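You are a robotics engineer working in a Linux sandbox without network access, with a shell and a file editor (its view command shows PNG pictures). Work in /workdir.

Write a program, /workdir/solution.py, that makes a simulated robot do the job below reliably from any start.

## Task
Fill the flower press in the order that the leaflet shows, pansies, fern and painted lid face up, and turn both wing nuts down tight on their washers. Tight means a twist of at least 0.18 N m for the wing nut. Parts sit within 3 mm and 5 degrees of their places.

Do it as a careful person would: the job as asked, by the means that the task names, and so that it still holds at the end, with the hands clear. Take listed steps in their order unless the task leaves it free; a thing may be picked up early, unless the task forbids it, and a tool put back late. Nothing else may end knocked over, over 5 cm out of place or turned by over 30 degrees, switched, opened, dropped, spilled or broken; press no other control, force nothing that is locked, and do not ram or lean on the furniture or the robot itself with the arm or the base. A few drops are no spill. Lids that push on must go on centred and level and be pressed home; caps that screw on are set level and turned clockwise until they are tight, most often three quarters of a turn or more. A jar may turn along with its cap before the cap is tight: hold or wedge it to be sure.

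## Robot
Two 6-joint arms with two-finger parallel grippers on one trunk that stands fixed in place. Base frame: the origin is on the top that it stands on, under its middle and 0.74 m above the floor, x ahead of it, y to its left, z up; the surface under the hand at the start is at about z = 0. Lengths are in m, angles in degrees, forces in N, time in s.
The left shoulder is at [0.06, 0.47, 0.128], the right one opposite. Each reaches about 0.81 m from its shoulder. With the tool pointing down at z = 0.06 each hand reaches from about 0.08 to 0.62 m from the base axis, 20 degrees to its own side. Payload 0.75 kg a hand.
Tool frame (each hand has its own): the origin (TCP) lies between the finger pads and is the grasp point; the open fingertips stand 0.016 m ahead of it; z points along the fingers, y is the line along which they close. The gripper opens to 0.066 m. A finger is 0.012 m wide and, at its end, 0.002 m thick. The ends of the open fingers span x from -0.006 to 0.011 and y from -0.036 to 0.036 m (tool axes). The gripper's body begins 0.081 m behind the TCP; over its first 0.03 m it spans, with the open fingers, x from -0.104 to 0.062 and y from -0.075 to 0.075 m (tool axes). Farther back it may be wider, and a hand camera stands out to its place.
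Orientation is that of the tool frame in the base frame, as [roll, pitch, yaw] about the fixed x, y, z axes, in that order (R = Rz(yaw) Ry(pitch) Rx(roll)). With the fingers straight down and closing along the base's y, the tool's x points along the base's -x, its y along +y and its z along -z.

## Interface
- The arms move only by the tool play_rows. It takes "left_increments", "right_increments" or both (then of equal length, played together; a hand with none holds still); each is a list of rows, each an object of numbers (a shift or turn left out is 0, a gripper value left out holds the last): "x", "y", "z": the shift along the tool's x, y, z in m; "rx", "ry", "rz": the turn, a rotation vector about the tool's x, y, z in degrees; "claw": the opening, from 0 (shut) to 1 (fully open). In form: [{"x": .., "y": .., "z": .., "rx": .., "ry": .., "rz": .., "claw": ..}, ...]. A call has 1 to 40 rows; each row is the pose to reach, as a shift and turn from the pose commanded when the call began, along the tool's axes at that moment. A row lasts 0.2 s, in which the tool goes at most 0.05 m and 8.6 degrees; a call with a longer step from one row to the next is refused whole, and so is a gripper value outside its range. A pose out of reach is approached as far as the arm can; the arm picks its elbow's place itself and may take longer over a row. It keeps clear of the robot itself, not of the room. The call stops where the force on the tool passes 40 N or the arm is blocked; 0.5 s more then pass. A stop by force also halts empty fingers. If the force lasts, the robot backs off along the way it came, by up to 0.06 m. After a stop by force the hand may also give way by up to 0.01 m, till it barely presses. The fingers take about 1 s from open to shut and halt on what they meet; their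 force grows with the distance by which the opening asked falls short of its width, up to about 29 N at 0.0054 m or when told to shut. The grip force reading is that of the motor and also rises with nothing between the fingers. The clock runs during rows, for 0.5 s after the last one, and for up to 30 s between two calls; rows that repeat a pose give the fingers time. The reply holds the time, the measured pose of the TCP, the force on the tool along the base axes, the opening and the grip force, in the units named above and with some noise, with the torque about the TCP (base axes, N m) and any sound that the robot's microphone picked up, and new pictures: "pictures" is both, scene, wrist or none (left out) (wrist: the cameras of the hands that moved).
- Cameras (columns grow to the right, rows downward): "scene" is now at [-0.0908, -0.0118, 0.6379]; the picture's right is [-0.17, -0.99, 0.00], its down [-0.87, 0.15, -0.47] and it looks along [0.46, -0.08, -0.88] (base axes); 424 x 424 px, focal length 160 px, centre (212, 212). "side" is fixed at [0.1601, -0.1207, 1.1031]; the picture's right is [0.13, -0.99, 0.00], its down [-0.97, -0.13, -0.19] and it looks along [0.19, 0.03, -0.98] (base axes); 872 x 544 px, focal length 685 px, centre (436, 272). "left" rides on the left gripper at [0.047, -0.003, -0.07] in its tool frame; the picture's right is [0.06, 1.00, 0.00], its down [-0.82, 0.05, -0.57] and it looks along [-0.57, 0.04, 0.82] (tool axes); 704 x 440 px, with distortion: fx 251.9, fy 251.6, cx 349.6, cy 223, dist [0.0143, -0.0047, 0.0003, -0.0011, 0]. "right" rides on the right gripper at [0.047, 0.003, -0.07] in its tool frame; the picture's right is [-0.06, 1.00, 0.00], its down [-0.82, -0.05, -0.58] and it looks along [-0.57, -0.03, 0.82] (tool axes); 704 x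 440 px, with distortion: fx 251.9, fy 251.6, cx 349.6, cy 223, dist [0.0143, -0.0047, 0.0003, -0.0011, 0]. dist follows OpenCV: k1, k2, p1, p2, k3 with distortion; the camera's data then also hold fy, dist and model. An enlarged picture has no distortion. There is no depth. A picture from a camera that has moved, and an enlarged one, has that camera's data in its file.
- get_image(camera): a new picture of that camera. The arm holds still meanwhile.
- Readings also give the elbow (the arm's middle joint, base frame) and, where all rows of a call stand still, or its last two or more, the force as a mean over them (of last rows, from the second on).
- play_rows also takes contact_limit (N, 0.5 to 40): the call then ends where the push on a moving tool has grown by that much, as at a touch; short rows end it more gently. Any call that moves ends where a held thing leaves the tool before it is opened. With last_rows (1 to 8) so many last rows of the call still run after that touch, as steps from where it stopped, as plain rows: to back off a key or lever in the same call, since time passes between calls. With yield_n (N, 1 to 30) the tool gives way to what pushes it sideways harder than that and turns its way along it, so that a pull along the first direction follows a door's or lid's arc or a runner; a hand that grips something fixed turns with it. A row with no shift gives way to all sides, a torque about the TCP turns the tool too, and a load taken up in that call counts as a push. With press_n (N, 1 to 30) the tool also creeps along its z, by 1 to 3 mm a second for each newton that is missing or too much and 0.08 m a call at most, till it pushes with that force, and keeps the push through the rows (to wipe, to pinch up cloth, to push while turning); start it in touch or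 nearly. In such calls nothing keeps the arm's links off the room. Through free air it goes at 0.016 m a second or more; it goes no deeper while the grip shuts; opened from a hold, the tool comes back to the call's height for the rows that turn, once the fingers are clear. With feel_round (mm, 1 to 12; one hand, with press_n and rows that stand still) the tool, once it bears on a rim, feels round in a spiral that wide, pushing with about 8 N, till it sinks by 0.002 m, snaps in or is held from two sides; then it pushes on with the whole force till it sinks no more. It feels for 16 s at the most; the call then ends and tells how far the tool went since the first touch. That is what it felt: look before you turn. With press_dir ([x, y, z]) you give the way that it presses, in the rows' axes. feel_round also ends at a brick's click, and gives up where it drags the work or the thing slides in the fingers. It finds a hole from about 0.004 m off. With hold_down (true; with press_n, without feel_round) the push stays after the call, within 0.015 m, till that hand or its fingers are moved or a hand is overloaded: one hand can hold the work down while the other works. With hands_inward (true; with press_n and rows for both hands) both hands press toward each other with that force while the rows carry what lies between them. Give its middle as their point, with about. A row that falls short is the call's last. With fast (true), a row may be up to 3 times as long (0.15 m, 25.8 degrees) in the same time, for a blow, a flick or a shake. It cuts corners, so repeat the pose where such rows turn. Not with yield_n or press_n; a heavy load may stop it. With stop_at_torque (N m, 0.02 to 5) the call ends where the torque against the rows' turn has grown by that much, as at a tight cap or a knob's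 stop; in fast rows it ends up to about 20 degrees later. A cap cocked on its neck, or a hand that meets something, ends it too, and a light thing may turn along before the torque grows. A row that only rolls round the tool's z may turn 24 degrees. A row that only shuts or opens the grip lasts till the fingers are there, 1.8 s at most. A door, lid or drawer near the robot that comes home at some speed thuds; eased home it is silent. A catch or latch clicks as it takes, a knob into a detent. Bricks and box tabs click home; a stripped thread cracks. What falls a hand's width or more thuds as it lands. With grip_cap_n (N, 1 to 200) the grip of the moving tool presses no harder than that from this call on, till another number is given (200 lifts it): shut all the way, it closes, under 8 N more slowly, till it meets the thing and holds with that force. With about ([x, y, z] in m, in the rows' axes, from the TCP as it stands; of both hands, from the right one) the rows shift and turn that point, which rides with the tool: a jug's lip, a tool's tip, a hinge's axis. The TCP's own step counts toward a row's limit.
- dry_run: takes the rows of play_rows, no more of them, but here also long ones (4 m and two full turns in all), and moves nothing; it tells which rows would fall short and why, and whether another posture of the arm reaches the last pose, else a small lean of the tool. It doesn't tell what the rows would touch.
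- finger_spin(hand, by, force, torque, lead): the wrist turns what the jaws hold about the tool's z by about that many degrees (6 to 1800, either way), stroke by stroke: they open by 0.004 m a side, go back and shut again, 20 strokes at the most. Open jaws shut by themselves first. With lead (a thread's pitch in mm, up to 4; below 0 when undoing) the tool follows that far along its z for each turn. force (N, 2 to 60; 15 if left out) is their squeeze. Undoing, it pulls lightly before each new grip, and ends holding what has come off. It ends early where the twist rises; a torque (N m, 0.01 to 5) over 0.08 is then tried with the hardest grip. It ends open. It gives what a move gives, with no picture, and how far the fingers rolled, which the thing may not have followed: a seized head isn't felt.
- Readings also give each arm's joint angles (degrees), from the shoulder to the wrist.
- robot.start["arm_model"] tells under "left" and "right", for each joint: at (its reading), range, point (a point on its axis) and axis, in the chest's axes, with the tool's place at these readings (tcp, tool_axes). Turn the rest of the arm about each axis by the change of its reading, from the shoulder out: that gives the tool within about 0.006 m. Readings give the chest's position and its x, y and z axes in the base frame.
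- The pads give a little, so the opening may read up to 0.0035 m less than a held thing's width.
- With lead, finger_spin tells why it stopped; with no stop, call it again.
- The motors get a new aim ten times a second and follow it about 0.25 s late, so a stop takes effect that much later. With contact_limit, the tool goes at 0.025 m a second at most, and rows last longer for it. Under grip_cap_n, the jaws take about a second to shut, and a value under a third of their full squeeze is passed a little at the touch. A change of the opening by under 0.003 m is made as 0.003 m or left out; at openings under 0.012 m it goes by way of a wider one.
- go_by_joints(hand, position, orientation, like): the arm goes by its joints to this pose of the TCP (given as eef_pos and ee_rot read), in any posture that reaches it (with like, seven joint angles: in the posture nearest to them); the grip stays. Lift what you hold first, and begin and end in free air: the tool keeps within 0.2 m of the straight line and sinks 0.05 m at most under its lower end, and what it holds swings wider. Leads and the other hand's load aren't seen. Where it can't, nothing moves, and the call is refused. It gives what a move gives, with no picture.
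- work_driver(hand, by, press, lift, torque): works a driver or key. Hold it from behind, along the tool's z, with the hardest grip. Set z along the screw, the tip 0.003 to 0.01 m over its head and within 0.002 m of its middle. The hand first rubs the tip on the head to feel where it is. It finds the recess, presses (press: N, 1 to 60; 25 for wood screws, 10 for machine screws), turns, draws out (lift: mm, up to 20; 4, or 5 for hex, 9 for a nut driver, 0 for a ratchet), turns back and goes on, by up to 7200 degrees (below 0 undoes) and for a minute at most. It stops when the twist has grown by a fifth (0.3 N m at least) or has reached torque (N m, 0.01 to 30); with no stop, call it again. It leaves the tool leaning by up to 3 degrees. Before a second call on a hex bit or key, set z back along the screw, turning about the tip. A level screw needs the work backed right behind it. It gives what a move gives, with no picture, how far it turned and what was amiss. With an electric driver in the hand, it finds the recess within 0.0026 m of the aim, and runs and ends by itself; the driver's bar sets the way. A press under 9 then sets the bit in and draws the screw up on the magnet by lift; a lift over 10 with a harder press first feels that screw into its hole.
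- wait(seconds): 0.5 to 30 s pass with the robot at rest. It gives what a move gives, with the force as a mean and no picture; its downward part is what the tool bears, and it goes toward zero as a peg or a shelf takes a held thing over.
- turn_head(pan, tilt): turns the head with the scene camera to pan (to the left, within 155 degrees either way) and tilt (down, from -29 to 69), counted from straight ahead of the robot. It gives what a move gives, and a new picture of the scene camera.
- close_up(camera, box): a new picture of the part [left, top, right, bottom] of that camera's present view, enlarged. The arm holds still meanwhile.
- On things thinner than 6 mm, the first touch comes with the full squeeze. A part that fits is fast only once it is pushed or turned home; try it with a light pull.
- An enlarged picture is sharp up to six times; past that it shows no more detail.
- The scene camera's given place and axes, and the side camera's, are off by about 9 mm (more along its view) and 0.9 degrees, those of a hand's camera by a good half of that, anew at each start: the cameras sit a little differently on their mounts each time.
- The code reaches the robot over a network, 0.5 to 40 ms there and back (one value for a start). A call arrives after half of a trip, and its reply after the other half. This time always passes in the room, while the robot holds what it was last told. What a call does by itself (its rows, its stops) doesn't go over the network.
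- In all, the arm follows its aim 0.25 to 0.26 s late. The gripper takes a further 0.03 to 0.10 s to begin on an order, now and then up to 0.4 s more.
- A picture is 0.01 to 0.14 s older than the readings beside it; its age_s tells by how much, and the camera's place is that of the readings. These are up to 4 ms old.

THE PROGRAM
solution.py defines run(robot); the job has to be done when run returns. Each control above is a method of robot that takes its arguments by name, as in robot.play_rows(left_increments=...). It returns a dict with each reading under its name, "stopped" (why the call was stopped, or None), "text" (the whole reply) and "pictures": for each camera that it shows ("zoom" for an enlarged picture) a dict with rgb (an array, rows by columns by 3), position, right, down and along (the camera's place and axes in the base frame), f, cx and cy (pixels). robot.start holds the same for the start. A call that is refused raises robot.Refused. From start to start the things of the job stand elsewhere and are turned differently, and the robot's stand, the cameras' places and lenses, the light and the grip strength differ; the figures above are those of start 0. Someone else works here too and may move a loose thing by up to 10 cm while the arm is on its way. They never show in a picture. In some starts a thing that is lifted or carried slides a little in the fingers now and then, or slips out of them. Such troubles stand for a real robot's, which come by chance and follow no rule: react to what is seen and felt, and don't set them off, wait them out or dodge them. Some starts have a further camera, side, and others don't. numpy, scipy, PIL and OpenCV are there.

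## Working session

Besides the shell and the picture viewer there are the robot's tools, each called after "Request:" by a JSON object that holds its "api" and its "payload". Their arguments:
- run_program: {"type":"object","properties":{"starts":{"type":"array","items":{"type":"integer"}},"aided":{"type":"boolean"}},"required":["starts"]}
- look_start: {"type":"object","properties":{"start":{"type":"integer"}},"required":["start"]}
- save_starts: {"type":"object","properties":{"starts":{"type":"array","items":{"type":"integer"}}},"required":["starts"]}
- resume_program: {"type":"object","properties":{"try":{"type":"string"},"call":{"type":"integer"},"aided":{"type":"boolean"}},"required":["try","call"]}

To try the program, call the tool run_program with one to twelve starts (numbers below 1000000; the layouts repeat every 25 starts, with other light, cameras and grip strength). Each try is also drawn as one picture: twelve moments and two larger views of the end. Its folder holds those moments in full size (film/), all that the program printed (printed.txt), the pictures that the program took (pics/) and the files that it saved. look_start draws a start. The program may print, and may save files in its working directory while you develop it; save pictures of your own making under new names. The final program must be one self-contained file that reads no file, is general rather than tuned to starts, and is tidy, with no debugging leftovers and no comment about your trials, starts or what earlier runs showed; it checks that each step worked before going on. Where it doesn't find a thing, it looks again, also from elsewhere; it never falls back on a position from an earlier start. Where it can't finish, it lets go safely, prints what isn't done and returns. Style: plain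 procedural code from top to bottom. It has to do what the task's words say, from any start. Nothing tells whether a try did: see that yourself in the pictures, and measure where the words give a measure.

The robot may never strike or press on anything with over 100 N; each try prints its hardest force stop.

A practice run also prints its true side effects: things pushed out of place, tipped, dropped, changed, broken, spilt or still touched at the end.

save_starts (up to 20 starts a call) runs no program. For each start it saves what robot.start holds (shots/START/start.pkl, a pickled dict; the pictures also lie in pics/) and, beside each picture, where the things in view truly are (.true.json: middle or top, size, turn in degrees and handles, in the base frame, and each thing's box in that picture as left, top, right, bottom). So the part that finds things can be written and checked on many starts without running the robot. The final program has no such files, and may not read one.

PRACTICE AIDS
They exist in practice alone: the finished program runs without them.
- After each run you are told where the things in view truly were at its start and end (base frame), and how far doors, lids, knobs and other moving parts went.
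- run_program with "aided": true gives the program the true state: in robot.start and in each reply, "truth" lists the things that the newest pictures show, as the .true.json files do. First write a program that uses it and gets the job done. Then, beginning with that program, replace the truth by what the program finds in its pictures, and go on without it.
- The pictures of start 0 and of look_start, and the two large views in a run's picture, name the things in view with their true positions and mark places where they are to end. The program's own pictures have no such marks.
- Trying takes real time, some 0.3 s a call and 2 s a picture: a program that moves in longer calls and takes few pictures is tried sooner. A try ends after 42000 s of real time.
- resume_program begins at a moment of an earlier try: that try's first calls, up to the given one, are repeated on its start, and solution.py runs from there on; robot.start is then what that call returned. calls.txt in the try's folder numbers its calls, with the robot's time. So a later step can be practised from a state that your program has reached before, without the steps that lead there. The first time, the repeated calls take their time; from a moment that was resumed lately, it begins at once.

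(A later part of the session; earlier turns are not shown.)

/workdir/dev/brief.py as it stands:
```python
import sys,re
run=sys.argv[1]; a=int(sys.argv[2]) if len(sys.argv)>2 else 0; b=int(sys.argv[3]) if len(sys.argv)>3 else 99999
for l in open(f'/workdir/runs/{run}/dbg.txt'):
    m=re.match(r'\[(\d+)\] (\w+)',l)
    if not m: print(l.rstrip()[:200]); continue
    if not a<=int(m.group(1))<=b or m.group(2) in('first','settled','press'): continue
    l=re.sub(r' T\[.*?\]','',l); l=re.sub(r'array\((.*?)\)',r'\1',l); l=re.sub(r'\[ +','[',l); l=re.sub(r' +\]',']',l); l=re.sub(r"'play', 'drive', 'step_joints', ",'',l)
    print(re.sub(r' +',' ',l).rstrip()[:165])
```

```bash
cd /workdir && ls && wc -l src/*.py && python3 dev/brief.py 045_start169 560 960 | cut -c1-220 | head -120
```

```text
__pycache__
dev
pics
runs
shots
solution.py
src
start0
  604 src/p1_core.py
  340 src/p2_vision.py
  437 src/p3_hands.py
  446 src/p4_task.py
 1827 total
[560] body 0.92 [-145. 25.5 13.] 89.8 | [-143.2 26.8 50.] y-90 t0
[560] seated washer 0.93 0.91 [1.6 1. -0.4] [0. 0.] | [-143.4 106.8 71.] y-1 t0
[561] MARK next: put on the right washer t=977 cpu=119
[566] located washer [('0.88', [-70.2, -97.])]
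[570] closer washer 0.89 [-69.9 -95.1 22.5] tilt 0 roll 0 | [-69.5 -95. 23.] y90 t0
[575] closer washer 0.91 [-70. -95. 22.5] tilt 0 roll 0 | [-69.5 -95. 23.] y90 t0
[578] gripped r p[-66.6 -95. 35.3] yaw-0.3 z[-0.5 -0.6] gap23.0 gf21.5 F[2.5 3.3 0.4] miss [0.3 -0.1 0.3] merit 0
[582] hold 0.90 moved 1.1 [2.3 -0. 15.] z [0.5 0.] at [-144.5 -24.3 102.8] tilt [0. -0.4] | [-144.8 -24.2 105.] y-180 t1
[582] body 0.91 [-145.3 25.3 13.] 90.0 | [-143.2 26.8 50.] y-90 t0
[585] studs 0.82 [-145.2 26.3 13.] 90.0
[588] studs 0.88 [-143.9 26.3 13.] 90.0
[591] hold 0.84 moved 0.3 [2.6 0. 14.9] z [0.5 -0.] at [-145.5 -55. 103.6] tilt [0.3 -0.4] | [-145.1 -55.2 106.] y-173 t1
[593] over r p[-143.9 -50.8 107.4] yaw90.2 z[0.5 0.8] gap22.7 gf20.5 F[1. 0.5 -1.4] [-143.8 -53.2 92.4] 90.7
[594] dipped r p[-144. -51.4 93.9] yaw90.3 z[-0.2 -0.9] gap22.7 gf21.3 F[-2.4 -7.8 -1.8] [-144.1 -54.2 79.] 90.7
[596] hold 0.88 moved 0.3 [2.8 0.1 14.7] z [0.5 -0.] at [-144. -54.2 79.3] tilt [0.2 0.4] | [-144.1 -54.2 82.] y-172 t1
[597] slid r p[-144.4 -51.5 85.8] yaw89.9 z[-0. -0.1] gap22.7 gf21.1 F[3.1 7.4 1.8] [-144.4 -54.3 71.1] 90.8
[602] body 0.78 [-145. 32.4 13.] 89.9 | [-143.2 25.8 50.] y-90 t0
[602] seated washer 0.88 0.94 [0.8 -6.9 -0.5] [0. 0.] | [-144.1 -54.2 71.] y-172 t0
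[602] SETBACK the washer is not seen in its place on the press
[611] located washer [('0.90', [-144.8, -56.7])]
[615] closer washer 0.96 [-144.5 -54.5 71.] tilt 0 roll 0 | [-144.1 -54.2 71.] y-172 t0
[620] closer washer 0.95 [-144.4 -54.6 71.] tilt 0 roll 0 | [-144.1 -54.2 71.] y-172 t0
[623] gripped r p[-141.3 -54.5 85.7] yaw-0.0 z[0.1 0.2] gap22.7 gf19.3 F[1.5 1.3 0.3] miss [0.1 0. 0.2] merit 0
[627] hold 0.87 moved 2.6 [1.6 0. 18.3] z [-0.1 -0.] at [-140.6 -25.1 99.4] tilt [-0.1 0.1] | [-140.8 -26.3 103.] y-76 t0
[627] body 0.88 [-145.1 25.3 13.] 90.0 | [-144.2 25.8 50.] y-91 t0
[630] studs 0.82 [-145.1 26.1 13.] 90.0
[633] studs 0.88 [-143.8 26.1 13.] 90.0
[636] hold 0.77 moved 0.2 [1.7 -0. 18.3] z [-0.1 0.] at [-144. -53.7 99.3] tilt [0. -0.] | [-144.1 -55.2 103.] y-76 t0
[637] over r p[-143.8 -51.5 111.4] yaw90.2 z[-0.2 -0.6] gap22.1 gf17.9 F[1.7 0.5 -0.5] [-143.8 -53.4 93.2] 90.1
[638] dipped r p[-143.7 -51.6 99.2] yaw90.2 z[-0.8 -2.] gap21.8 gf16.8 F[-1.5 -7.8 -0.6] [-143.9 -54. 80.9] 90.1
[640] hold 0.90 moved 3.7 [0.4 -0. 20.4] z [6.9 0.] at [-144. -52.5 78.7] tilt [0.8 -5.] | [-144.1 -54.2 84.] y-67 t2
[644] hold 0.87 moved 0.6 [-0.1 -0.1 20.7] z [6.9 0.1] at [-143. -23.2 100.9] tilt [-0. -6.9] | [-142.8 -26.2 107.] y-67 t0
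[644] body 0.85 [-145.1 25.1 13.] 90.0 | [-144.2 25.8 50.] y-91 t0
[647] studs 0.83 [-145.1 25.9 13.] 90.0
[650] studs 0.84 [-143.8 25.9 13.] 90.0
[653] hold 0.83 moved 0.3 [0.2 -0.1 20.6] z [6.9 0.1] at [-144.4 -55.7 101.2] tilt [-0.1 -7.] | [-144.1 -58.2 107.] y-68 t0
[654] over r p[-143.4 -53. 115.4] yaw90.1 z[0.1 -0.2] gap21.8 gf16.6 F[1.1 -2.4 -0.8] [-143.3 -53.3 94.8] 89.7
[656] dipped r p[-144.4 -52.6 102.1] yaw90.1 z[-0.6 -1.8] gap21.8 gf16.8 F[-0.7 -4.1 4.8] [-144.5 -53.5 81.5] 89.7
[658] hold 0.87 moved 4.3 [2.2 0.1 16.8] z [6.9 0.] at [-144.5 -54.7 84.5] tilt [0.5 -5.2] | [-144.1 -55.2 87.] y-68 t4
[662] hold 0.87 moved 3.5 [1.3 -0.1 18.3] z [15.6 0.2] at [-143.9 -23.2 99.1] tilt [-0.1 -15.4] | [-143.8 -24.2 103.] y-68 t5
[662] body 0.93 [-145.1 24.8 13.] 89.9 | [-143.2 25.8 50.] y-91 t0
[665] studs 0.83 [-145.1 25.8 13.] 89.9
[668] studs 0.85 [-143.9 25.8 13.] 89.9
[671] hold 0.82 moved 0.1 [1.2 -0. 18.3] z [15.6 0.1] at [-144.6 -54.6 103.2] tilt [-0.2 -15.7] | [-145.1 -56.2 107.] y-68 t6
[671] SETBACK the washer sits askew between the fingers
[678] down r p[-48.4 -51.4 29.6] yaw90.0 z[0. -0.1] gap21.8 gf16.4 F[-1.9 -2.4 4.7]
[688] located washer [('0.95', [-53.2, -54.8])]
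[692] closer washer 0.95 [-48.5 -53.8 14.5] tilt 0 roll 0 | [-48.1 -54.3 15.] y-68 t0
[698] closer washer 0.94 [-48.3 -53.8 14.5] tilt 0 roll 0 | [-48.1 -54.3 15.] y-68 t0
[701] gripped r p[-50.8 -54. 29.6] yaw179.8 z[-0.2 -0.6] gap21.4 gf21.3 F[-2.9 -3.1 0.3] miss [0.4 -0.2 0.6] merit 1.2246467991473533e-17
[705] hold 0.82 moved 2.5 [1.2 -0.1 18.6] z [-0.2 -0.] at [-142.5 -22.4 96.] tilt [0. 0.3] | [-142.8 -23.2 99.] y-158 t1
[705] body 0.92 [-145.1 24.9 13.] 89.9 | [-143.2 25.8 50.] y-91 t0
[708] studs 0.82 [-145.1 25.9 13.] 89.9
[711] studs 0.85 [-143.9 25.9 13.] 89.9
[714] hold 0.85 moved 4.0 [-0.4 -0.2 21.2] z [5.5 -0.] at [-144.5 -53.8 96.7] tilt [0. -5.3] | [-145.1 -56.2 103.] y-158 t1
[717] hold 0.86 moved 0.2 [-0.3 -0.1 21.] z [5.5 -0.] at [-143.9 -53.1 99.6] tilt [0.1 -5.6] | [-144.1 -56.2 106.] y-158 t0
[722] over r p[-144. -54.6 113.9] yaw90.0 z[0.1 0.6] gap21.4 gf21.1 F[-0.9 -1.6 -2.2] [-143.9 -54. 92.8] -90.6
[724] dipped r p[-144.2 -55.2 103.2] yaw89.7 z[-0.4 -1.] gap21.4 gf21.2 F[-3.5 -8.9 6.4] [-144.3 -55.2 82.2] -90.9
[726] hold 0.83 moved 2.9 [1.2 0. 18.6] z [5.5 -0.] at [-144.2 -56.6 84.4] tilt [0.4 -4.5] | [-144.1 -58.2 88.] y-158 t0
[730] hold 0.85 moved 3.0 [-0.6 -0. 21.] z [5.5 0.] at [-143.9 -23.8 97.] tilt [0.2 -5.] | [-143.8 -26.2 103.] y-158 t1
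[730] body 0.82 [-145.1 25.1 13.] 90.0 | [-143.2 25.8 50.] y-91 t0
[733] studs 0.82 [-145.1 25.7 13.] 90.0
[736] studs 0.85 [-143.9 25.7 13.] 90.0
[739] hold 0.79 moved 2.7 [1.1 -0.1 18.9] z [5.5 0.] at [-144.1 -57.7 102.3] tilt [0.1 -5.2] | [-144.1 -59.2 106.] y-158 t1
[742] over r p[-143.9 -52.7 112.2] yaw89.9 z[-0.2 -0.5] gap21.4 gf20.9 F[-0.2 -0.8 0.2] [-143.9 -54. 93.3] -91.1
[743] dipped r p[-143.4 -52.2 99.7] yaw89.9 z[-0.6 -1.9] gap21.4 gf20.6 F[-2.3 -3.9 0.6] [-143.5 -53.9 80.9] -91.2
[745] hold 0.84 moved 0.3 [1.2 -0. 18.6] z [5.5 0.] at [-143.6 -54. 80.] tilt [0.6 -3.5] | [-143.1 -55.2 84.] y-158 t0
[746] slid r p[-144.2 -52.8 91.4] yaw90.0 z[-0.1 0.] gap21.4 gf20.1 F[5.3 12.5 0.2] [-144.2 -53.9 72.8] -91.0
[751] body 0.76 [-144.8 31.7 13.] 89.7 | [-143.2 25.8 50.] y-91 t0
[751] seated washer 0.90 0.94 [0.8 -6.9 -0.5] [0. 0.] | [-144.1 -55.2 71.] y-158 t0
[751] SETBACK the washer is not seen in its place on the press
[760] located washer [('0.91', [-144.9, -57.6])]
[764] closer washer 0.95 [-144.6 -55.3 71.] tilt 0 roll 0 | [-144.1 -55.2 71.] y-158 t0
[769] closer washer 0.94 [-144.6 -55.3 71.] tilt 0 roll 0 | [-144.1 -55.2 71.] y-158 t0
[772] gripped r p[-141.2 -54. 85.8] yaw0.0 z[-0.3 -0.7] gap21.4 gf22.0 F[-0.6 -2.2 0.2] miss [0.3 1.3 0.3] merit 0
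[776] hold 0.85 moved 7.0 [-0.1 0. 21.7] z [4.5 -0.] at [-142.2 -24.1 95.3] tilt [0.3 -4.1] | [-141.8 -27.3 102.] y-68 t1
[776] body 0.90 [-145.2 24.4 13.] 89.8 | [-144.2 24.8 50.] y-91 t0
[780] studs 0.84 [-145.2 25.1 13.] 89.8
[783] studs 0.84 [-144. 25.1 13.] 89.8
[786] hold 0.81 moved 4.2 [-0.9 0. 24.6] z [10.4 -0.] at [-145.2 -54.5 96.7] tilt [-0. -10.4] | [-145.1 -58.2 105.] y-68 t0
[790] hold 0.73 moved 0.2 [-0.7 0. 24.4] z [10.4 0.] at [-144. -54.5 99.9] tilt [-0. -10.4] | [-144.1 -58.2 108.] y-68 t0
[790] SETBACK the washer sits askew between the fingers
[794] STOPPED ['move', 'travel'] stopped in row 12 (right hand): the held thing left the tool; the commanded pose is now th
[804] body 0.61 [-144.2 26.2 13.] 89.6 | [-144.2 24.8 50.] y-91 t0
[804] seated washer 0.30 0.44 [3.1 -0. -0.] [0. 0.] | [-129.1 -58.4 71.] y-105 t0
[804] SETBACK the washer is not seen in its place on the press
[813] located washer [('0.93', [-129.7, -60.7])]
[817] closer washer 0.93 [-129.4 -58.4 71.] tilt 0 roll 0 | [-129.1 -58.4 71.] y-105 t0
[822] closer washer 0.94 [-129.2 -58.4 71.] tilt 0 roll 0 | [-129.1 -58.4 71.] y-105 t0
[826] gripped r p[-131.1 -56.2 86.4] yaw134.7 z[0.1 0.2] gap22.1 gf19.9 F[1.3 1.4 0.3] miss [0.2 0.1 0.9] merit 0.07071067811865477
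[830] hold 0.83 moved 2.7 [1.8 0. 19.3] z [-0.1 0.] at [-145.2 -23.8 99.6] tilt [0.1 0.3] | [-144.8 -25.2 103.] y-159 t0
[830] body 0.94 [-145.2 24.1 13.] 89.8 | [-144.2 24.8 50.] y-91 t0
[833] studs 0.83 [-145.2 25.2 13.] 89.8
[836] studs 0.86 [-143.9 25.2 13.] 89.8
[839] hold 0.85 moved 4.3 [0. -0. 22.2] z [5.1 -0.] at [-144.4 -53.4 96.7] tilt [-0. -5.1] | [-144.1 -56.2 103.] y-159 t0
[842] hold 0.86 moved 0.2 [0.1 -0. 22.1] z [5.1 -0.] at [-143.5 -54.5 98.8] tilt [-0.1 -5.1] | [-143.1 -57.2 105.] y-159 t0
[843] over r p[-143.9 -53.9 115.4] yaw89.9 z[-0.3 -0.5] gap21.4 gf18.7 F[-0.1 1.7 -0.4] [-144. -54.2 93.4] -45.6
[845] dipped r p[-143.6 -54.5 103.7] yaw89.9 z[-0.9 -2.1] gap21.4 gf18.3 F[-3.9 -10.1 3.9] [-144. -55.5 81.6] -45.7
[847] hold 0.83 moved 2.5 [1. 0.1 20.5] z [8.3 -0.] at [-143.9 -56.3 83.2] tilt [0.8 -6.3] | [-144.1 -58.2 88.] y-158 t1
[851] hold 0.85 moved 2.3 [-0.2 -0. 22.] z [6.9 -0.] at [-144.4 -23.6 98.7] tilt [0.2 -6.7] | [-144.8 -27.2 105.] y-159 t2
[851] body 0.86 [-145.2 24.4 13.] 89.8 | [-144.2 24.8 50.] y-91 t0
[854] studs 0.81 [-145.2 25.1 13.] 89.8
[857] studs 0.82 [-143.9 25.1 13.] 89.8
[860] hold 0.77 moved 2.6 [1.4 0. 20.] z [6.9 -0.] at [-143.3 -56.5 102.9] tilt [-0.1 -6.9] | [-143.1 -58.2 107.] y-158 t2
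[864] over r p[-143.8 -52.3 112.9] yaw89.9 z[-0.3 -0.5] gap21.4 gf18.5 F[1.6 5.1 0.] [-144. -53.9 92.9] -45.4
[866] dipped r p[-144. -53. 101.4] yaw90.0 z[-1. -2.2] gap21.4 gf18.3 F[-3.4 -9.3 5.3] [-144.4 -55.1 81.5] -45.4
[868] hold 0.91 moved 4.5 [1.6 0.1 18.2] z [19.2 0.2] at [-144.5 -54.7 82.9] tilt [0.7 -17.2] | [-144.1 -56.2 87.] y-159 t11
[872] hold 0.88 moved 0.9 [2.1 -0. 17.5] z [19.2 0.3] at [-143.8 -25.7 103.8] tilt [-0.3 -19.1] | [-143.8 -27.2 107.] y-159 t13
[872] body 0.95 [-145.1 24.2 13.] 89.8 | [-144.2 24.8 50.] y-91 t0
[875] studs 0.84 [-145. 25. 13.] 89.8
[878] studs 0.83 [-144. 25. 13.] 89.8
[881] hold 0.88 moved 3.6 [1.2 0. 18.9] z [27.7 0.4] at [-143.6 -54.9 102.2] tilt [-0.6 -27.6] | [-143.1 -57.2 106.] y-159 t17
[884] hold 0.85 moved 0.2 [1.3 0. 18.8] z [27.7 0.5] at [-144.9 -55. 103.7] tilt [-0.5 -27.6] | [-145.1 -57.2 107.] y-159 t17
[884] SETBACK the washer sits askew between the fingers
[892] down r p[-46.5 -55.8 29.2] yaw-89.8 z[0.3 0.1] gap21.8 gf18.7 F[-2.6 -3.9 5.5]
[901] located washer [('0.95', [-51.3, -54.])]
[905] closer washer 0.95 [-46.5 -53.1 14.5] tilt 0 roll 0 | [-46.1 -53.3 15.] y22 t0
[911] closer washer 0.94 [-46.3 -53. 14.5] tilt 0 roll 0 | [-46.1 -53.3 15.] y22 t0
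[914] gripped r p[-49. -52.1 29.6] yaw179.7 z[-0.5 -0.4] gap21.4 gf20.7 F[1.6 3. 0.3] miss [0.3 0.9 0.6] merit 1.2246467991473533e-17
[918] hold 0.89 moved 6.3 [-0.3 0.1 21.3] z [3.6 0.] at [-143.8 -22.5 93.1] tilt [0. -3.3] | [-143.8 -25.2 99.] y-68 t1
```

```bash
cd /workdir && cat src/p1_core.py
```

```text
"""Fill the flower press in the leaflet's order and turn both wing nuts tight.

Everything is measured in the frame of the project board (x away from the robot, y to the left, z up).
The grid printed on the board tells where a hand camera truly is, and that keeps each arm calibrated.
"""
import cv2
import numpy as np
from scipy import ndimage
from scipy.optimize import least_squares
from scipy.spatial.transform import Rotation

RAD = np.pi / 180
UP = np.array([0.0, 0.0, 1.0])

# The board: height of its top, half size, and the spacing and origin of its grid.
MAT = 0.013
BOARD = np.array([0.19, 0.44])
GRID = 0.0254
GRID_ORIGIN = np.array([-0.160, 0.420])

# The hand: full opening, and the corners of the open fingertips in the tool frame.
OPENING = 0.066
TIP = 0.016
TIP_CORNERS = np.array([[0.0082, -0.033, TIP], [-0.0018, -0.033, TIP], [0.0082, 0.033, TIP], [-0.0018, 0.033, TIP]])

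# How far each joint rests behind its command after moving down or up its range; learnt further at work.
FRICTION_LAG = np.array([[-0.12, -2.2, -0.7, -0.1, -0.17, -0.12], [0.12, -0.15, 0.0, 0.1, 0.17, 0.12]]) * RAD
LAG_RANGE = np.array([0.3, 1.0, 0.7, 0.35, 0.45, 0.4]) * RAD
SHOULDER, ELBOW = np.eye(6)[1:3]

# Spread of an arm's unknown errors: joint zeros, wrist sag, place of its foot, place and turn of its camera.
ERROR_SPREAD = np.r_[0.03, 0.01, 0.01, 0.04, 0.04, 0.04, 0.01, 0.01, 0.02, 0.02, 0.002, [0.006] * 3, [0.008] * 3]


class Setback(Exception):
    """A step did not work out; the message says what was seen or felt."""


# ---------------------------------------------------------------- geometry

def rot_y(a):
    return np.array([[np.cos(a), 0, np.sin(a)], [0, 1, 0], [-np.sin(a), 0, np.cos(a)]])


def rot_z(a):
    return np.array([[np.cos(a), -np.sin(a), 0], [np.sin(a), np.cos(a), 0], [0, 0, 1]])


def turn(vector):
    return cv2.Rodrigues(np.array(vector, float))[0]


def turn_vector(R):
    return Rotation.from_matrix(R).as_rotvec()


def wrap(value, period=2 * np.pi):
    return (value + period / 2) % period - period / 2


def norm(v):
    return np.linalg.norm(v, axis=-1)


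def heading(v):
    return np.arctan2(v[1], v[0])


def tilt_of(R):
    return np.arccos(np.clip(R[2, 2], -1, 1))


def tool_down(yaw, lean=0.0):
    """Tool axes with the camera looking toward yaw and the fingers leaning that way by lean."""
    return rot_z(yaw) @ rot_y(np.pi - lean)


def jacobian(function, x, step=1e-5):
    y = function(x)
    return y, np.column_stack([(function(x + step * e) - y) / step for e in np.eye(len(x))])


# ---------------------------------------------------------------- arm model

def make_arm(start, name):
    model = start["arm_model"][name]
    used = [0, 1, 3, 4, 5, 6]
    shoulder, elbow, wrist = (np.array(model["point"][j]) for j in (1, 3, 5))
    upper = elbow - shoulder
    side = np.sign(shoulder[1])
    outward = rot_z(-side * model["at"][0] * RAD)[:, 0]
    arm = dict(name=name, side=side, shoulder=shoulder + start["chest position"],
               lengths=(norm(upper), norm(wrist - elbow), norm(model["tcp"] - wrist)),
               crook=np.arctan2(upper @ outward, upper[2]) - model["at"][1] * RAD,
               limits=np.array(model["range"])[used] * RAD, lag=FRICTION_LAG.copy(),
               errors=np.zeros(len(ERROR_SPREAD)), spread=np.diag(ERROR_SPREAD ** 2), held=None, calibrated=False)
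    p, R = read_pose(start, name)
    view = make_view(start["pictures"][name])
    arm["mount"] = (R.T @ (view["p"] - p), R.T @ view["R"])
    arm["q"] = inverse(arm, p, R)
    arm["aim"] = arm["q"].copy()
    return arm


def read_pose(reply, name):
    R = Rotation.from_euler("xyz", reply[name + "_ee_rot"], degrees=True).as_matrix()
    return np.array(reply[name + "_eef_pos"], float), R


def forward(arm, q):
    """The pose that the robot reads for joint angles q, in its own frame."""
    upper, fore, hand = arm["lengths"]
    forearm = rot_z(q[0]) @ rot_y(q[1] + q[2])
    R = forearm @ rot_z(q[3]) @ rot_y(q[4]) @ rot_z(q[5])
    elbow = arm["shoulder"] + upper * (rot_z(q[0]) @ rot_y(q[1] + arm["crook"]))[:, 2]
    return elbow + fore * forearm[:, 2] + hand * R[:, 2], R


def inverse(arm, p, R):
    upper, fore, hand = arm["lengths"]
    d = p - hand * R[:, 2] - arm["shoulder"]
    bend = np.arccos(np.clip((d @ d - upper ** 2 - fore ** 2) / (2 * upper * fore), -1, 1))
    lift = np.arctan2(norm(d[:2]), d[2]) - np.arctan2(fore * np.sin(bend), upper + fore * np.cos(bend))
    W = (rot_z(heading(d)) @ rot_y(lift + bend)).T @ R
    return np.array([heading(d), lift - arm["crook"], bend + arm["crook"],
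                     heading(W[:, 2]), tilt_of(W), np.arctan2(W[2, 1], -W[2, 0])])


def joint_errors(q, errors):
    forearm = rot_y(q[1] + q[2]) @ rot_z(q[3])
    moment = np.cross((forearm @ rot_y(q[4]))[:, 2], -UP)
    return errors[:6] + [0, 0, 0, errors[6] * moment @ forearm[:, 2], errors[7] * moment @ forearm[:, 1], 0]


def hand_pose(w, arm, q=None, errors=None):
    """Where the tool truly is, on the board."""
    q = arm["q"] if q is None else q
    errors = arm["errors"] if errors is None else errors
    p, R = forward(arm, q + joint_errors(q, errors))
    origin, axes = w["board"]
    return axes.T @ (p + errors[8:11] - origin), axes.T @ R


def camera_mount(arm, errors):
    return arm["mount"][0] + errors[11:14], turn(errors[14:17]) @ arm["mount"][1]


def camera_pose(w, arm, q, errors):
    p, R = hand_pose(w, arm, q, errors)
    place, axes = camera_mount(arm, errors)
    return p + R @ place, R @ axes


def joints_for(w, arm, p, R):
    """The joint readings at which the tool truly has this pose on the board."""
    origin, axes = w["board"]
    q = inverse(arm, origin + axes @ p - arm["errors"][8:11], axes @ R)
    return q - joint_errors(q, arm["errors"])


def ease(w, arm, p, R):
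    """The angle that is left to the nearest joint limit, stretched elbow or straight wrist."""
    q = joints_for(w, arm, p, R)
    room = np.minimum(q - arm["limits"][:, 0], arm["limits"][:, 1] - q).min() - 4 * RAD
    return min(room, q[2] - arm["crook"] - 16 * RAD, q[4] - 15 * RAD)


def learn(arm, misfit, noise):
    """One Kalman step on the arm's errors, for a misfit that should be zero."""
    y, J = jacobian(misfit, arm["errors"])
    gain = arm["spread"] @ J.T @ np.linalg.inv(J @ arm["spread"] @ J.T + noise)
    arm["errors"] = arm["errors"] - gain @ y
    arm["spread"] = arm["spread"] - gain @ J @ arm["spread"]


# ---------------------------------------------------------------- moving

def take_readings(w, reply):
    for arm in w["arms"]:
        arm["q"] = inverse(arm, *read_pose(reply, arm["name"]))
        arm["joints"] = reply[arm["name"] + "_joint angles"]
        arm["gap"] = reply[arm["name"] + "_finger_gap"]
        arm["torque"] = np.array(reply[arm["name"] + "_ft_torque"])
    return reply


def play(w, arm, poses, claws=None, **options):
    """Send the tool through poses given in the robot's frame."""
    p0, R0 = forward(arm, arm["aim"])
    rows = []
    for i, (p, R) in enumerate(poses):
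        values = np.r_[R0.T @ (p - p0), turn_vector(R0.T @ R) / RAD]
        rows.append(dict(zip(("x", "y", "z", "rx", "ry", "rz"), np.round(values, 6).tolist())))
        if claws is not None:
            rows[-1]["claw"] = float(np.clip(claws[i] / OPENING, 0, 1))
    reply = take_readings(w, w["robot"].play_rows(**{arm["name"] + "_increments": rows}, **options))
    arm["aim"] = arm["q"].copy() if reply["stopped"] else inverse(arm, *poses[-1])
    return reply


def line(arm, start, end, speed):
    """Poses along the straight line between two sets of joint angles, easing in and out."""
    (p0, R0), (p1, _) = forward(arm, start), forward(arm, end)
    parts = [R0] + [forward(arm, start + (end - start) * s)[1] for s in (0.25, 0.5, 0.75, 1)]
    angle = 4 * max(norm(turn_vector(a.T @ b)) for a, b in zip(parts, parts[1:]))
    count = int(np.ceil(1.4 * max(norm(p1 - p0) / (0.2 * speed), angle / (8 * RAD), 0.1)))
    t = np.arange(1, count + 1) / count
    return [(p0 + (p1 - p0) * s, forward(arm, start + (end - start) * s)[1]) for s in t - 0.4 * np.sin(2 * np.pi * t) / (2 * np.pi)]


def drive(w, arm, poses):
    """Play any number of poses, and watch for stops and for the loss of what is held."""
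    while poses:
        turned = np.cumsum([0] + [norm(turn_vector(a[1].T @ b[1])) for a, b in zip(poses, poses[1:40])])
        count = np.searchsorted(turned, 150 * RAD)
        reply, poses = play(w, arm, poses[:count]), poses[count:]
        if reply["stopped"]:
            raise Setback(f"the {arm['name']} arm was stopped: {reply['stopped']}")
        if arm["held"] and arm["gap"] < arm["held"]["gap"] - 0.004:
            raise Setback(f"the {arm['held']['kind']} is no longer between the fingers")


def eased(arm, q, aim):
    """The command aim, but with shoulder and elbow amid their friction at the angles q, where they do not creep."""
    return np.where(SHOULDER + ELBOW, q + arm["lag"].mean(0), aim)


def step_joints(w, arm, goal, speed=0.15, rest=4, free=True):
    """Take up each joint's friction lag, then go straight to goal. In free air, ease off there and learn the lag."""
    need = goal - arm["q"]
    moving = abs(need) > 0.06 * RAD
    way = ((need > 0).astype(int), np.arange(6))
    idle = eased(arm, arm["q"], arm["aim"])
    taut, aim = (np.where(moving, q + arm["lag"][way], idle) for q in (arm["q"], goal))
    poses = line(arm, arm["aim"], taut, 0.23) + line(arm, taut, aim, speed) + [forward(arm, aim)] * rest
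    drive(w, arm, poses + [forward(arm, eased(arm, goal, aim))] * (free and rest > 0))
    if free and rest > 0:
        seen = np.clip(aim - arm["q"], FRICTION_LAG[way] - LAG_RANGE, FRICTION_LAG[way] + LAG_RANGE)
        arm["lag"][way] += moving * 0.4 * (seen - arm["lag"][way])


def reach(w, arm, p, R):
    if ease(w, arm, p, R) < -8 * RAD:
        raise Setback(f"the {arm['name']} arm does not reach {np.round(p, 3)}")
    return joints_for(w, arm, p, R)


def move(w, arm, p, R, speed=0.15, free=True):
    step_joints(w, arm, reach(w, arm, p, R), speed, free=free)


def dipped(w, arm, q, height):
    """The joint angles q, with the shoulder alone turned until the grasp point is at that height."""
    for _ in range(3):
        q = q + SHOULDER * (hand_pose(w, arm, q)[0][2] - height) / norm((forward(arm, q)[0] - arm["shoulder"])[:2])
    return q


def settle(w, arm, p, R, above, within, lever=0.03, slant=1.5 * RAD, tries=14):
    """Come to rest above a pose, so that a dip of the shoulder takes points within lever of the fingertips that close to theirs.

    Small misses are corrected by the wrist alone, which may slant the tool so much. Gives whether it got close enough.
    """
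    def misses(q):
        now, axes = hand_pose(w, arm, dipped(w, arm, q, p[2]))
        return np.r_[(now + TIP * axes[:, 2] - p - TIP * R[:, 2])[:2], turn_vector(axes @ R.T)]

    hover = dipped(w, arm, reach(w, arm, p, R), p[2] + above)
    for count in range(tries + 1):
        miss, J = jacobian(misses, arm["q"])
        level = -0.002 < hand_pose(w, arm)[0][2] - p[2] - above < 0.003
        if level and norm(miss[2:4]) < slant and np.hypot(norm(miss[:2]), lever * miss[4]) < within * (1 + count / 14):
            #D if within < 0.001: say('settled', count, miss[:2] * 1000, miss[2:] / RAD)
            return True
        goal = arm["q"] - np.r_[0, 0, 0, np.linalg.lstsq(J[[0, 1, 4], 3:], miss[[0, 1, 4]], rcond=None)[0]]
        if norm(miss[:2]) > 0.01 or norm(misses(goal)[2:4]) > 0.7 * slant:
            goal = hover
        if count < tries:
            step_joints(w, arm, goal if level else dipped(w, arm, goal, p[2] + above), 0.1)
    #D say('unsettled', miss[:2] * 1000, miss[2:] / RAD)
    return False


def dip(w, arm, height):
    """Go down a short way by the shoulder alone; the other joints rest, and so the line-up is kept."""
    step_joints(w, arm, dipped(w, arm, arm["q"], height), 0.04, free=False)
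    if 0.0012 < hand_pose(w, arm)[0][2] - height < 0.0045:
        drive(w, arm, [forward(arm, arm["aim"] + dipped(w, arm, arm["q"], height) - arm["q"])] * 4)


def roll(w, arm, by, step=22.5 * RAD, **options):
    """Turn the tool about its own axis, clockwise from above if by is positive. Gives why it was stopped, if it was."""
    angles = np.linspace(0, by / RAD, int(np.ceil(abs(by) / step)) + 1)[1:]
    rows = [dict(rz=float(angle)) for angle in np.r_[angles, angles[-1]]]
    reply = take_readings(w, w["robot"].play_rows(**{arm["name"] + "_increments": rows}, **options))
    arm["aim"] = arm["q"].copy() if reply["stopped"] else arm["aim"] + by * np.eye(6)[5]
    return reply["stopped"]


def set_fingers(w, arm, gap, force=200):
    here = forward(arm, eased(arm, arm["q"], arm["aim"]))
    play(w, arm, [here] * 3, [gap] * 3, grip_cap_n=force)


def fix_command(w, arm):
    """Rows count from the commanded pose, which is not read out: in free air, set it to a known one."""
    p, R = forward(arm, arm["aim"])
    angles = Rotation.from_matrix(R).as_euler("xyz", degrees=True)
    try:
        take_readings(w, w["robot"].go_by_joints(hand=arm["name"], position=p.tolist(), orientation=angles.tolist(), like=arm["joints"]))
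    except w["robot"].Refused:
        pass


def park(w, arm):
    """Raise the arm out of the head camera's view, above its own end of the board."""
    p, R = forward(arm, arm["aim"])
    spot = arm["shoulder"] + [0.18, 0, 0.2]
    if norm(p - spot) > 0.03:
        if p[2] < 0.14:
            rise(w, arm, 0.15)
        drive(w, arm, line(arm, arm["aim"], inverse(arm, spot, tool_down(0)), 0.22))
        fix_command(w, arm)


def rise(w, arm, height):
    """Go up to a height, drawing in toward the shoulder where the arm is too short."""
    p, R = hand_pose(w, arm)
    if p[2] < height - 0.004:
        goal = np.r_[p[:2], height]
        inward = w["board"][1].T @ -rot_z(arm["q"][0])[:, 0]
        while joints_for(w, arm, goal, R)[2] < arm["crook"] + 14 * RAD:
            goal = goal + 0.002 * inward
        step_joints(w, arm, joints_for(w, arm, goal, R), 0.1, rest=0)


# ---------------------------------------------------------------- cameras

def make_view(picture):
    focal = np.array([picture["f"], picture.get("fy", picture["f"])], float)
    centre = np.array([picture["cx"], picture["cy"]], float)
    rgb = np.ascontiguousarray(picture["rgb"], np.uint8)
    if "dist" in picture:
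        K = np.array([[focal[0], 0, centre[0]], [0, focal[1], centre[1]], [0, 0, 1]])
        maps = cv2.initUndistortRectifyMap(K, np.array(picture["dist"], float), None, K, rgb.shape[1::-1], cv2.CV_32FC1)
        rgb = cv2.remap(rgb, *maps, cv2.INTER_CUBIC, borderMode=cv2.BORDER_REPLICATE)
    axes = Rotation.from_matrix(np.column_stack([picture["right"], picture["down"], picture["along"]])).as_matrix()
    return dict(rgb=rgb, focal=focal, centre=centre, p=np.array(picture["position"], float), R=axes)


def project(view, points):
    d = (points - view["p"]) @ view["R"]
    return d[..., :2] / np.maximum(d[..., 2:], 1e-3) * view["focal"] + view["centre"]


def sight_lines(view, pixels):
    d = (pixels - view["centre"]) / view["focal"]
    return np.concatenate([d, np.ones_like(d[..., :1])], -1) @ view["R"].T


def on_level(view, pixels, z):
    d = sight_lines(view, pixels)
    return view["p"] + d * (z - view["p"][2]) / d[..., 2:]


def tones(rgb, blur=1.0):
    """Blueness, greenness and lightness of each pixel, as logarithms."""
    log = np.log(cv2.GaussianBlur(rgb.astype(np.float32), (0, 0), blur) + 4)
    return log[..., 2] - log[..., 0], log[..., 1] - (log[..., 0] + log[..., 2]) / 2, log.mean(-1)


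def mat_pixels(rgb):
    blue, green, light = tones(rgb)
    rough = (blue > 0.15) & (blue < 0.9) & (abs(green) < 0.12) & (light > 4.0)
    if rough.sum() < 500:
        return rough & False
    rough &= blue > 0.7 * np.percentile(blue[rough], 90)
    b, g, l = (np.median(t[rough]) for t in (blue, green, light))
    return (abs(blue - b) < 0.4 * b + 0.02) & (abs(green - g) < 0.05) & (light > l - 0.55) & (light < l + 0.45)


def shrink(mask, by):
    return cv2.erode(mask.astype(np.uint8), np.ones((2 * by + 1,) * 2, np.uint8), borderValue=0) > 0


def grow(mask, by):
    return cv2.dilate(mask.astype(np.uint8), cv2.getStructuringElement(cv2.MORPH_ELLIPSE, (2 * by + 1,) * 2)) > 0


def biggest_outline(mask):
    outlines = cv2.findContours(mask.astype(np.uint8), cv2.RETR_EXTERNAL, cv2.CHAIN_APPROX_NONE)[0]
    if not outlines:
        raise Setback("the picture does not show what was looked for")
    return max(outlines, key=cv2.contourArea)[:, 0]


def grid_points(view):
    """Points on the board's thin light lines, with the direction across each line."""
    mat = shrink(mat_pixels(view["rgb"]), 4)
    if mat.sum() < 500:
        return np.zeros((0, 2)), np.zeros((0, 2))
    gy, gx = np.gradient(cv2.GaussianBlur(view["rgb"].astype(np.float32).mean(-1), (0, 0), 1.3))
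    (gxy, gxx), gyy = np.gradient(gx), np.gradient(gy, axis=0)
    weight = (np.maximum(np.hypot((gxx - gyy) / 2, gxy) - (gxx + gyy) / 2, 0) * mat) ** 2
    angle = np.arctan2(cv2.GaussianBlur(-2 * gxy * weight, (0, 0), 3), cv2.GaussianBlur((gyy - gxx) * weight, (0, 0), 3)) / 2
    nx, ny = np.cos(angle), np.sin(angle)
    crest = -(gxx * nx * nx + 2 * gxy * nx * ny + gyy * ny * ny)
    offset = (gx * nx + gy * ny) / np.maximum(crest, 1e-6)
    found = mat & (abs(offset) < 0.6) & (crest > max(3 * np.median(abs(gxx + gyy)[mat]), 0.15))
    across = np.stack([nx[found], ny[found]], -1)
    pixels = np.argwhere(found)[:, ::-1] + across * offset[found][:, None]
    d = sight_lines(view, pixels)
    steep = d[:, 2] < -0.4 * norm(d)
    return pixels[steep], across[steep]


def grid_coordinates(view, pixels, across):
    """For each line point: the board axis that it marks, its place on it, metres a pixel, and if it lines up."""
    d, R = sight_lines(view, pixels), view["R"]
    slope = (MAT - view["p"][2]) * (R[:2, :2] - d[:, :2, None] / d[:, 2, None, None] * R[2, :2])
    slope = slope / d[:, 2, None, None] / view["focal"][0]
    match = abs(np.einsum("nij,nj->ni", slope, across)) / norm(slope)
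    pick = (np.arange(len(d)), match.argmax(1))
    return pick[1], on_level(view, pixels, MAT)[pick], norm(slope)[pick], match[pick] > 0.96


def level_by_lines(view, pixels, across, spread):
    """The camera's axes from the directions of the longer pieces of line."""
    axis, _, _, good = grid_coordinates(view, pixels, across)
    normals, along, weights = [], [], []
    for a in (0, 1):
        some = pixels[good & (axis == a)]
        columns, rows = np.round(some).astype(int).T
        drawn = np.zeros(view["rgb"].shape[:2], bool)
        drawn[rows, columns] = True
        piece = ndimage.label(grow(drawn, 2))[0][rows, columns]
        for k in np.flatnonzero(np.bincount(piece, minlength=1) >= 14):
            points = some[piece == k]
            _, size, ways = np.linalg.svd(points - points.mean(0), full_matrices=False)
            if size[1] < 0.5 * np.sqrt(len(points)):
                normal = np.cross(*sight_lines(view, points.mean(0) + np.outer([0, 1], ways[0])))
                normals.append(normal / norm(normal))
                along.append(np.eye(3)[1 - a])
                weights.append(1 / ((0.6 / size[0]) ** 2 + 0.004 ** 2))
    change = np.zeros(3)
    for scale in (0.1, 0.06, 0.04, 0.03, 0.02, 0.015, 0.01) if len(normals) > 3 else ():
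        turned = np.array(normals) @ turn(change).T
        miss, J = (turned * along).sum(1), np.cross(turned, along)
        weight = np.array(weights) / (1 + (miss / scale) ** 2) ** 2
        change -= np.linalg.solve(J.T * weight @ J + np.eye(3) / spread ** 2, J.T @ (miss * weight) + change / spread ** 2)
    return turn(change) @ view["R"]


def place_by_grid(view, rough):
    """The view with its camera's true pose and that pose's covariance, or None where too little grid shows."""
    pixels, across = grid_points(view)
    if len(pixels) < 200:
        return None
    fit = dict(view)
    if rough:
        fit["R"] = level_by_lines(view, pixels, across, 0.04)
        axis, place, size, good = grid_coordinates(fit, pixels, across)
        height = view["p"][2] - MAT
        heights = height + np.arange(-0.02, 0.02, 0.0005)
        beats = np.exp(2j * np.pi * np.outer(heights / height, place - view["p"][axis]) / GRID) * good / (1 + (size / 0.0008) ** 2)
        sums = np.array([beats[:, axis == a].sum(1) for a in (0, 1)])
        best = abs(sums).sum(0).argmax()
        shift = wrap(GRID_ORIGIN - np.angle(sums[:, best]) * GRID / (2 * np.pi) - view["p"][:2], GRID)
        fit["p"] = np.r_[view["p"][:2] + shift, MAT + heights[best]]
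    pull = np.diag([1 / 0.001 ** 2] * 3 + [1 / 0.005 ** 2] * 3) * (0.01 if rough else 2)
    for scale in (6, 4, 3, 2, 1.5, 1, 1, 1):
        axis, place, size, good = grid_coordinates(fit, pixels, across)
        d = sight_lines(fit, pixels)
        blur = np.hypot(size, 0.0004)
        miss = wrap(place - GRID_ORIGIN[axis], GRID) / blur
        slide = np.eye(3)[axis] - np.outer(d[np.arange(len(d)), axis] / d[:, 2], UP)
        J = np.c_[slide, np.cross(d, slide) * (MAT - fit["p"][2]) / d[:, 2:]] / blur[:, None]
        good &= size < GRID / 8
        weight = good / (1 + (miss / scale) ** 2) ** 2
        info = J.T * weight @ J + pull
        moved = np.r_[fit["p"] - view["p"], turn_vector(fit["R"] @ view["R"].T)]
        change = -np.linalg.solve(info, J.T @ (miss * weight) + pull @ moved)
        fit["p"], fit["R"] = fit["p"] + change[:3], turn(change[3:]) @ fit["R"]
    on_line = good & (abs(miss) < 1)
    if on_line.sum() < max(150, 0.85 * good.sum()):
        return None
    return dict(fit, spread=10 * np.linalg.inv(info))


def learn_from_view(w, arm, q, view):
    def misfit(errors):
        p, R = camera_pose(w, arm, q, errors)
        return np.r_[p - view["p"], turn_vector(R @ view["R"].T)]

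    arm["spread"][:6, :6] += np.diag([0.0003] * 3 + [0.001] * 3) ** 2
    learn(arm, misfit, view["spread"] + np.diag([0.0001] * 3 + [0.0007] * 3) ** 2)


def hand_picture(w, arm):
    view = make_view(w["robot"].get_image(camera=arm["name"])["pictures"][arm["name"]])
    view["p"], view["R"] = camera_pose(w, arm, arm["q"], arm["errors"])
    return view


def look(w, arm):
    """A picture from the hand, with the camera's pose on the board."""
    take_readings(w, w["robot"].wait(seconds=0.5))
    view = hand_picture(w, arm)
    placed = place_by_grid(view, False) or place_by_grid(view, True)
    if placed and norm(placed["p"] - view["p"]) < 0.008:
        learn_from_view(w, arm, arm["q"], placed)
        view["p"], view["R"] = camera_pose(w, arm, arm["q"], arm["errors"])
    return view


def calibrate_hand(w, arm):
    """Learn the arm's errors from its fingertips and from the grid, as seen in several postures."""
    side, shots = arm["side"], []
    arm.update(errors=np.zeros(len(ERROR_SPREAD)), spread=np.diag(ERROR_SPREAD ** 2))
    for x, y, z, yaw, lean in ((-0.17, 0.30, 0.19, 0, 0), (-0.09, 0.27, 0.15, 100, 0), (-0.10, 0.20, 0.15, 30, 25),
                               (-0.14, 0.24, 0.15, 170, 0), (-0.10, 0.20, 0.15, -20, 0)):
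        move(w, arm, np.array([x, side * y, z]), tool_down(-side * yaw * RAD, lean * RAD), speed=0.2)
        take_readings(w, w["robot"].wait(seconds=0.5))
        shots.append((arm["q"], hand_picture(w, arm)))

    # The fingers are what stays dark in all of the pictures.
    grey = np.sort([view["rgb"].max(-1) for _, view in shots], axis=0)[-2].astype(np.float32)
    grey = cv2.resize(cv2.GaussianBlur(grey, (0, 0), 0.5), None, fx=4, fy=4, interpolation=cv2.INTER_CUBIC)
    middle, low = 4 * (shots[0][1]["centre"] + [0, 60]).astype(int)
    dark = grey < (np.median(grey[:low // 2]) + np.percentile(grey[low:], 25)) / 2
    corners = []
    for inward, left in ((1, 0), (-1, middle)):
        outline = (biggest_outline(dark[:low, left:left + middle]) + [left, 0] + 0.5) / 4 - 0.5
        corners += [outline[(outline @ way).argmax()] for way in ([inward * 0.85, -0.55], [inward, 0.12])]

    def corner_misfit(errors):
        place, axes = camera_mount(arm, errors)
        return (project(dict(shots[0][1], p=place, R=axes), TIP_CORNERS) - corners).ravel()

    for blur in (6, 1):
        learn(arm, corner_misfit, blur ** 2 * np.diag([0.5, 1, 0.5, 2.5] * 2) ** 2)

    # The board's corner in the first picture tells which line of the grid is which.
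    used = 0
    for q, view in shots:
        view["p"], view["R"] = camera_pose(w, arm, q, arm["errors"])
        placed = place_by_grid(view, True)
        if placed and not used:
            rim = on_level(placed, biggest_outline(shrink(grow(shrink(mat_pixels(view["rgb"]), 2), 4), 1)), MAT)
            corner = np.array([np.percentile(rim[:, 0], 1), side * np.percentile(side * rim[:, 1], 99)])
            placed["p"][:2] += GRID * np.round((BOARD * [-1, side] - corner) / GRID)
        if placed:
            learn_from_view(w, arm, q, dict(placed, spread=placed["spread"] * 100))
            learn_from_view(w, arm, q, placed)
            used += 1
        elif not used:
            break
    if used < 3:
        raise Setback(f"the {arm['name']} hand's camera does not show the board's grid")
    arm["calibrated"] = True


def head_picture(w, corners):
    """An enlarged picture from the head that takes in these points of the board."""
    pixels = project(w["head"], corners)
    middle, half = (pixels.min(0) + pixels.max(0)) / 2, np.ptp(pixels, axis=0).max() / 2 + 2
    size = np.array(w["head"]["rgb"].shape[1::-1])
    half = min(half, size.min() / 2)
    middle = np.clip(middle, half, size - half)
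    reply = w["robot"].close_up(camera="scene", box=np.round(np.r_[middle - half, middle + half]).astype(int).tolist())
    return dict(make_view(reply["pictures"]["zoom"]), p=w["head"]["p"], R=w["head"]["R"])


def find_board(w):
    """Find the board by its outline, and from then on place the head camera relative to it."""
    pan, tilt = w["head poses"].pop(0)
    w["head poses"].append((pan, tilt))
    w["head"] = make_view(take_readings(w, w["robot"].turn_head(pan=pan, tilt=tilt))["pictures"]["scene"])
    rim = on_level(w["head"], biggest_outline(grow(shrink(mat_pixels(w["head"]["rgb"]), 1), 3)), MAT)
    middle = (rim.min(0) + rim.max(0)) / 2
    view = head_picture(w, middle + np.array([[x, y, 0] for x in (-0.24, 0.26) for y in (-0.52, 0.52)]))
    mat = mat_pixels(view["rgb"])
    near = abs(on_level(view, np.indices(mat.shape)[::-1].transpose(1, 2, 0), MAT) - middle)[..., :2] < BOARD + 0.07
    whole = np.zeros(mat.shape, np.uint8)
    cv2.fillPoly(whole, [biggest_outline(grow(shrink(mat & near.all(-1), 1), 8))], 1)
    cv2.fillPoly(whole, [cv2.convexHull(np.argwhere(grow(shrink(mat, 1), 2) & (whole > 0))[:, ::-1])], 2)
    outline = biggest_outline(whole == 2).astype(float)
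    (x, y), _, angle = cv2.minAreaRect(on_level(view, outline, MAT)[:, :2].astype(np.float32))
    origin, axes = np.array([x, y, 0]), rot_z(wrap(angle, 90) * RAD)

    def placed(change):
        return dict(view, p=axes.T @ (view["p"] - origin) + change[:3], R=turn(change[3:]) @ axes.T @ view["R"])

    def misfit(change):
        beyond = (abs(on_level(placed(change), outline, MAT)[:, :2]) - BOARD).max(1)
        return np.r_[beyond / 0.002, change / 0.02]

    fit = least_squares(misfit, np.zeros(6), loss="cauchy", x_scale=0.01)
    if np.mean(abs(fit.fun) < 2) < 0.7:
        raise Setback("the head camera does not show the project board")
    w["board"] = (origin, axes)
    w["head"].update(p=placed(fit.x)["p"], R=placed(fit.x)["R"])
```

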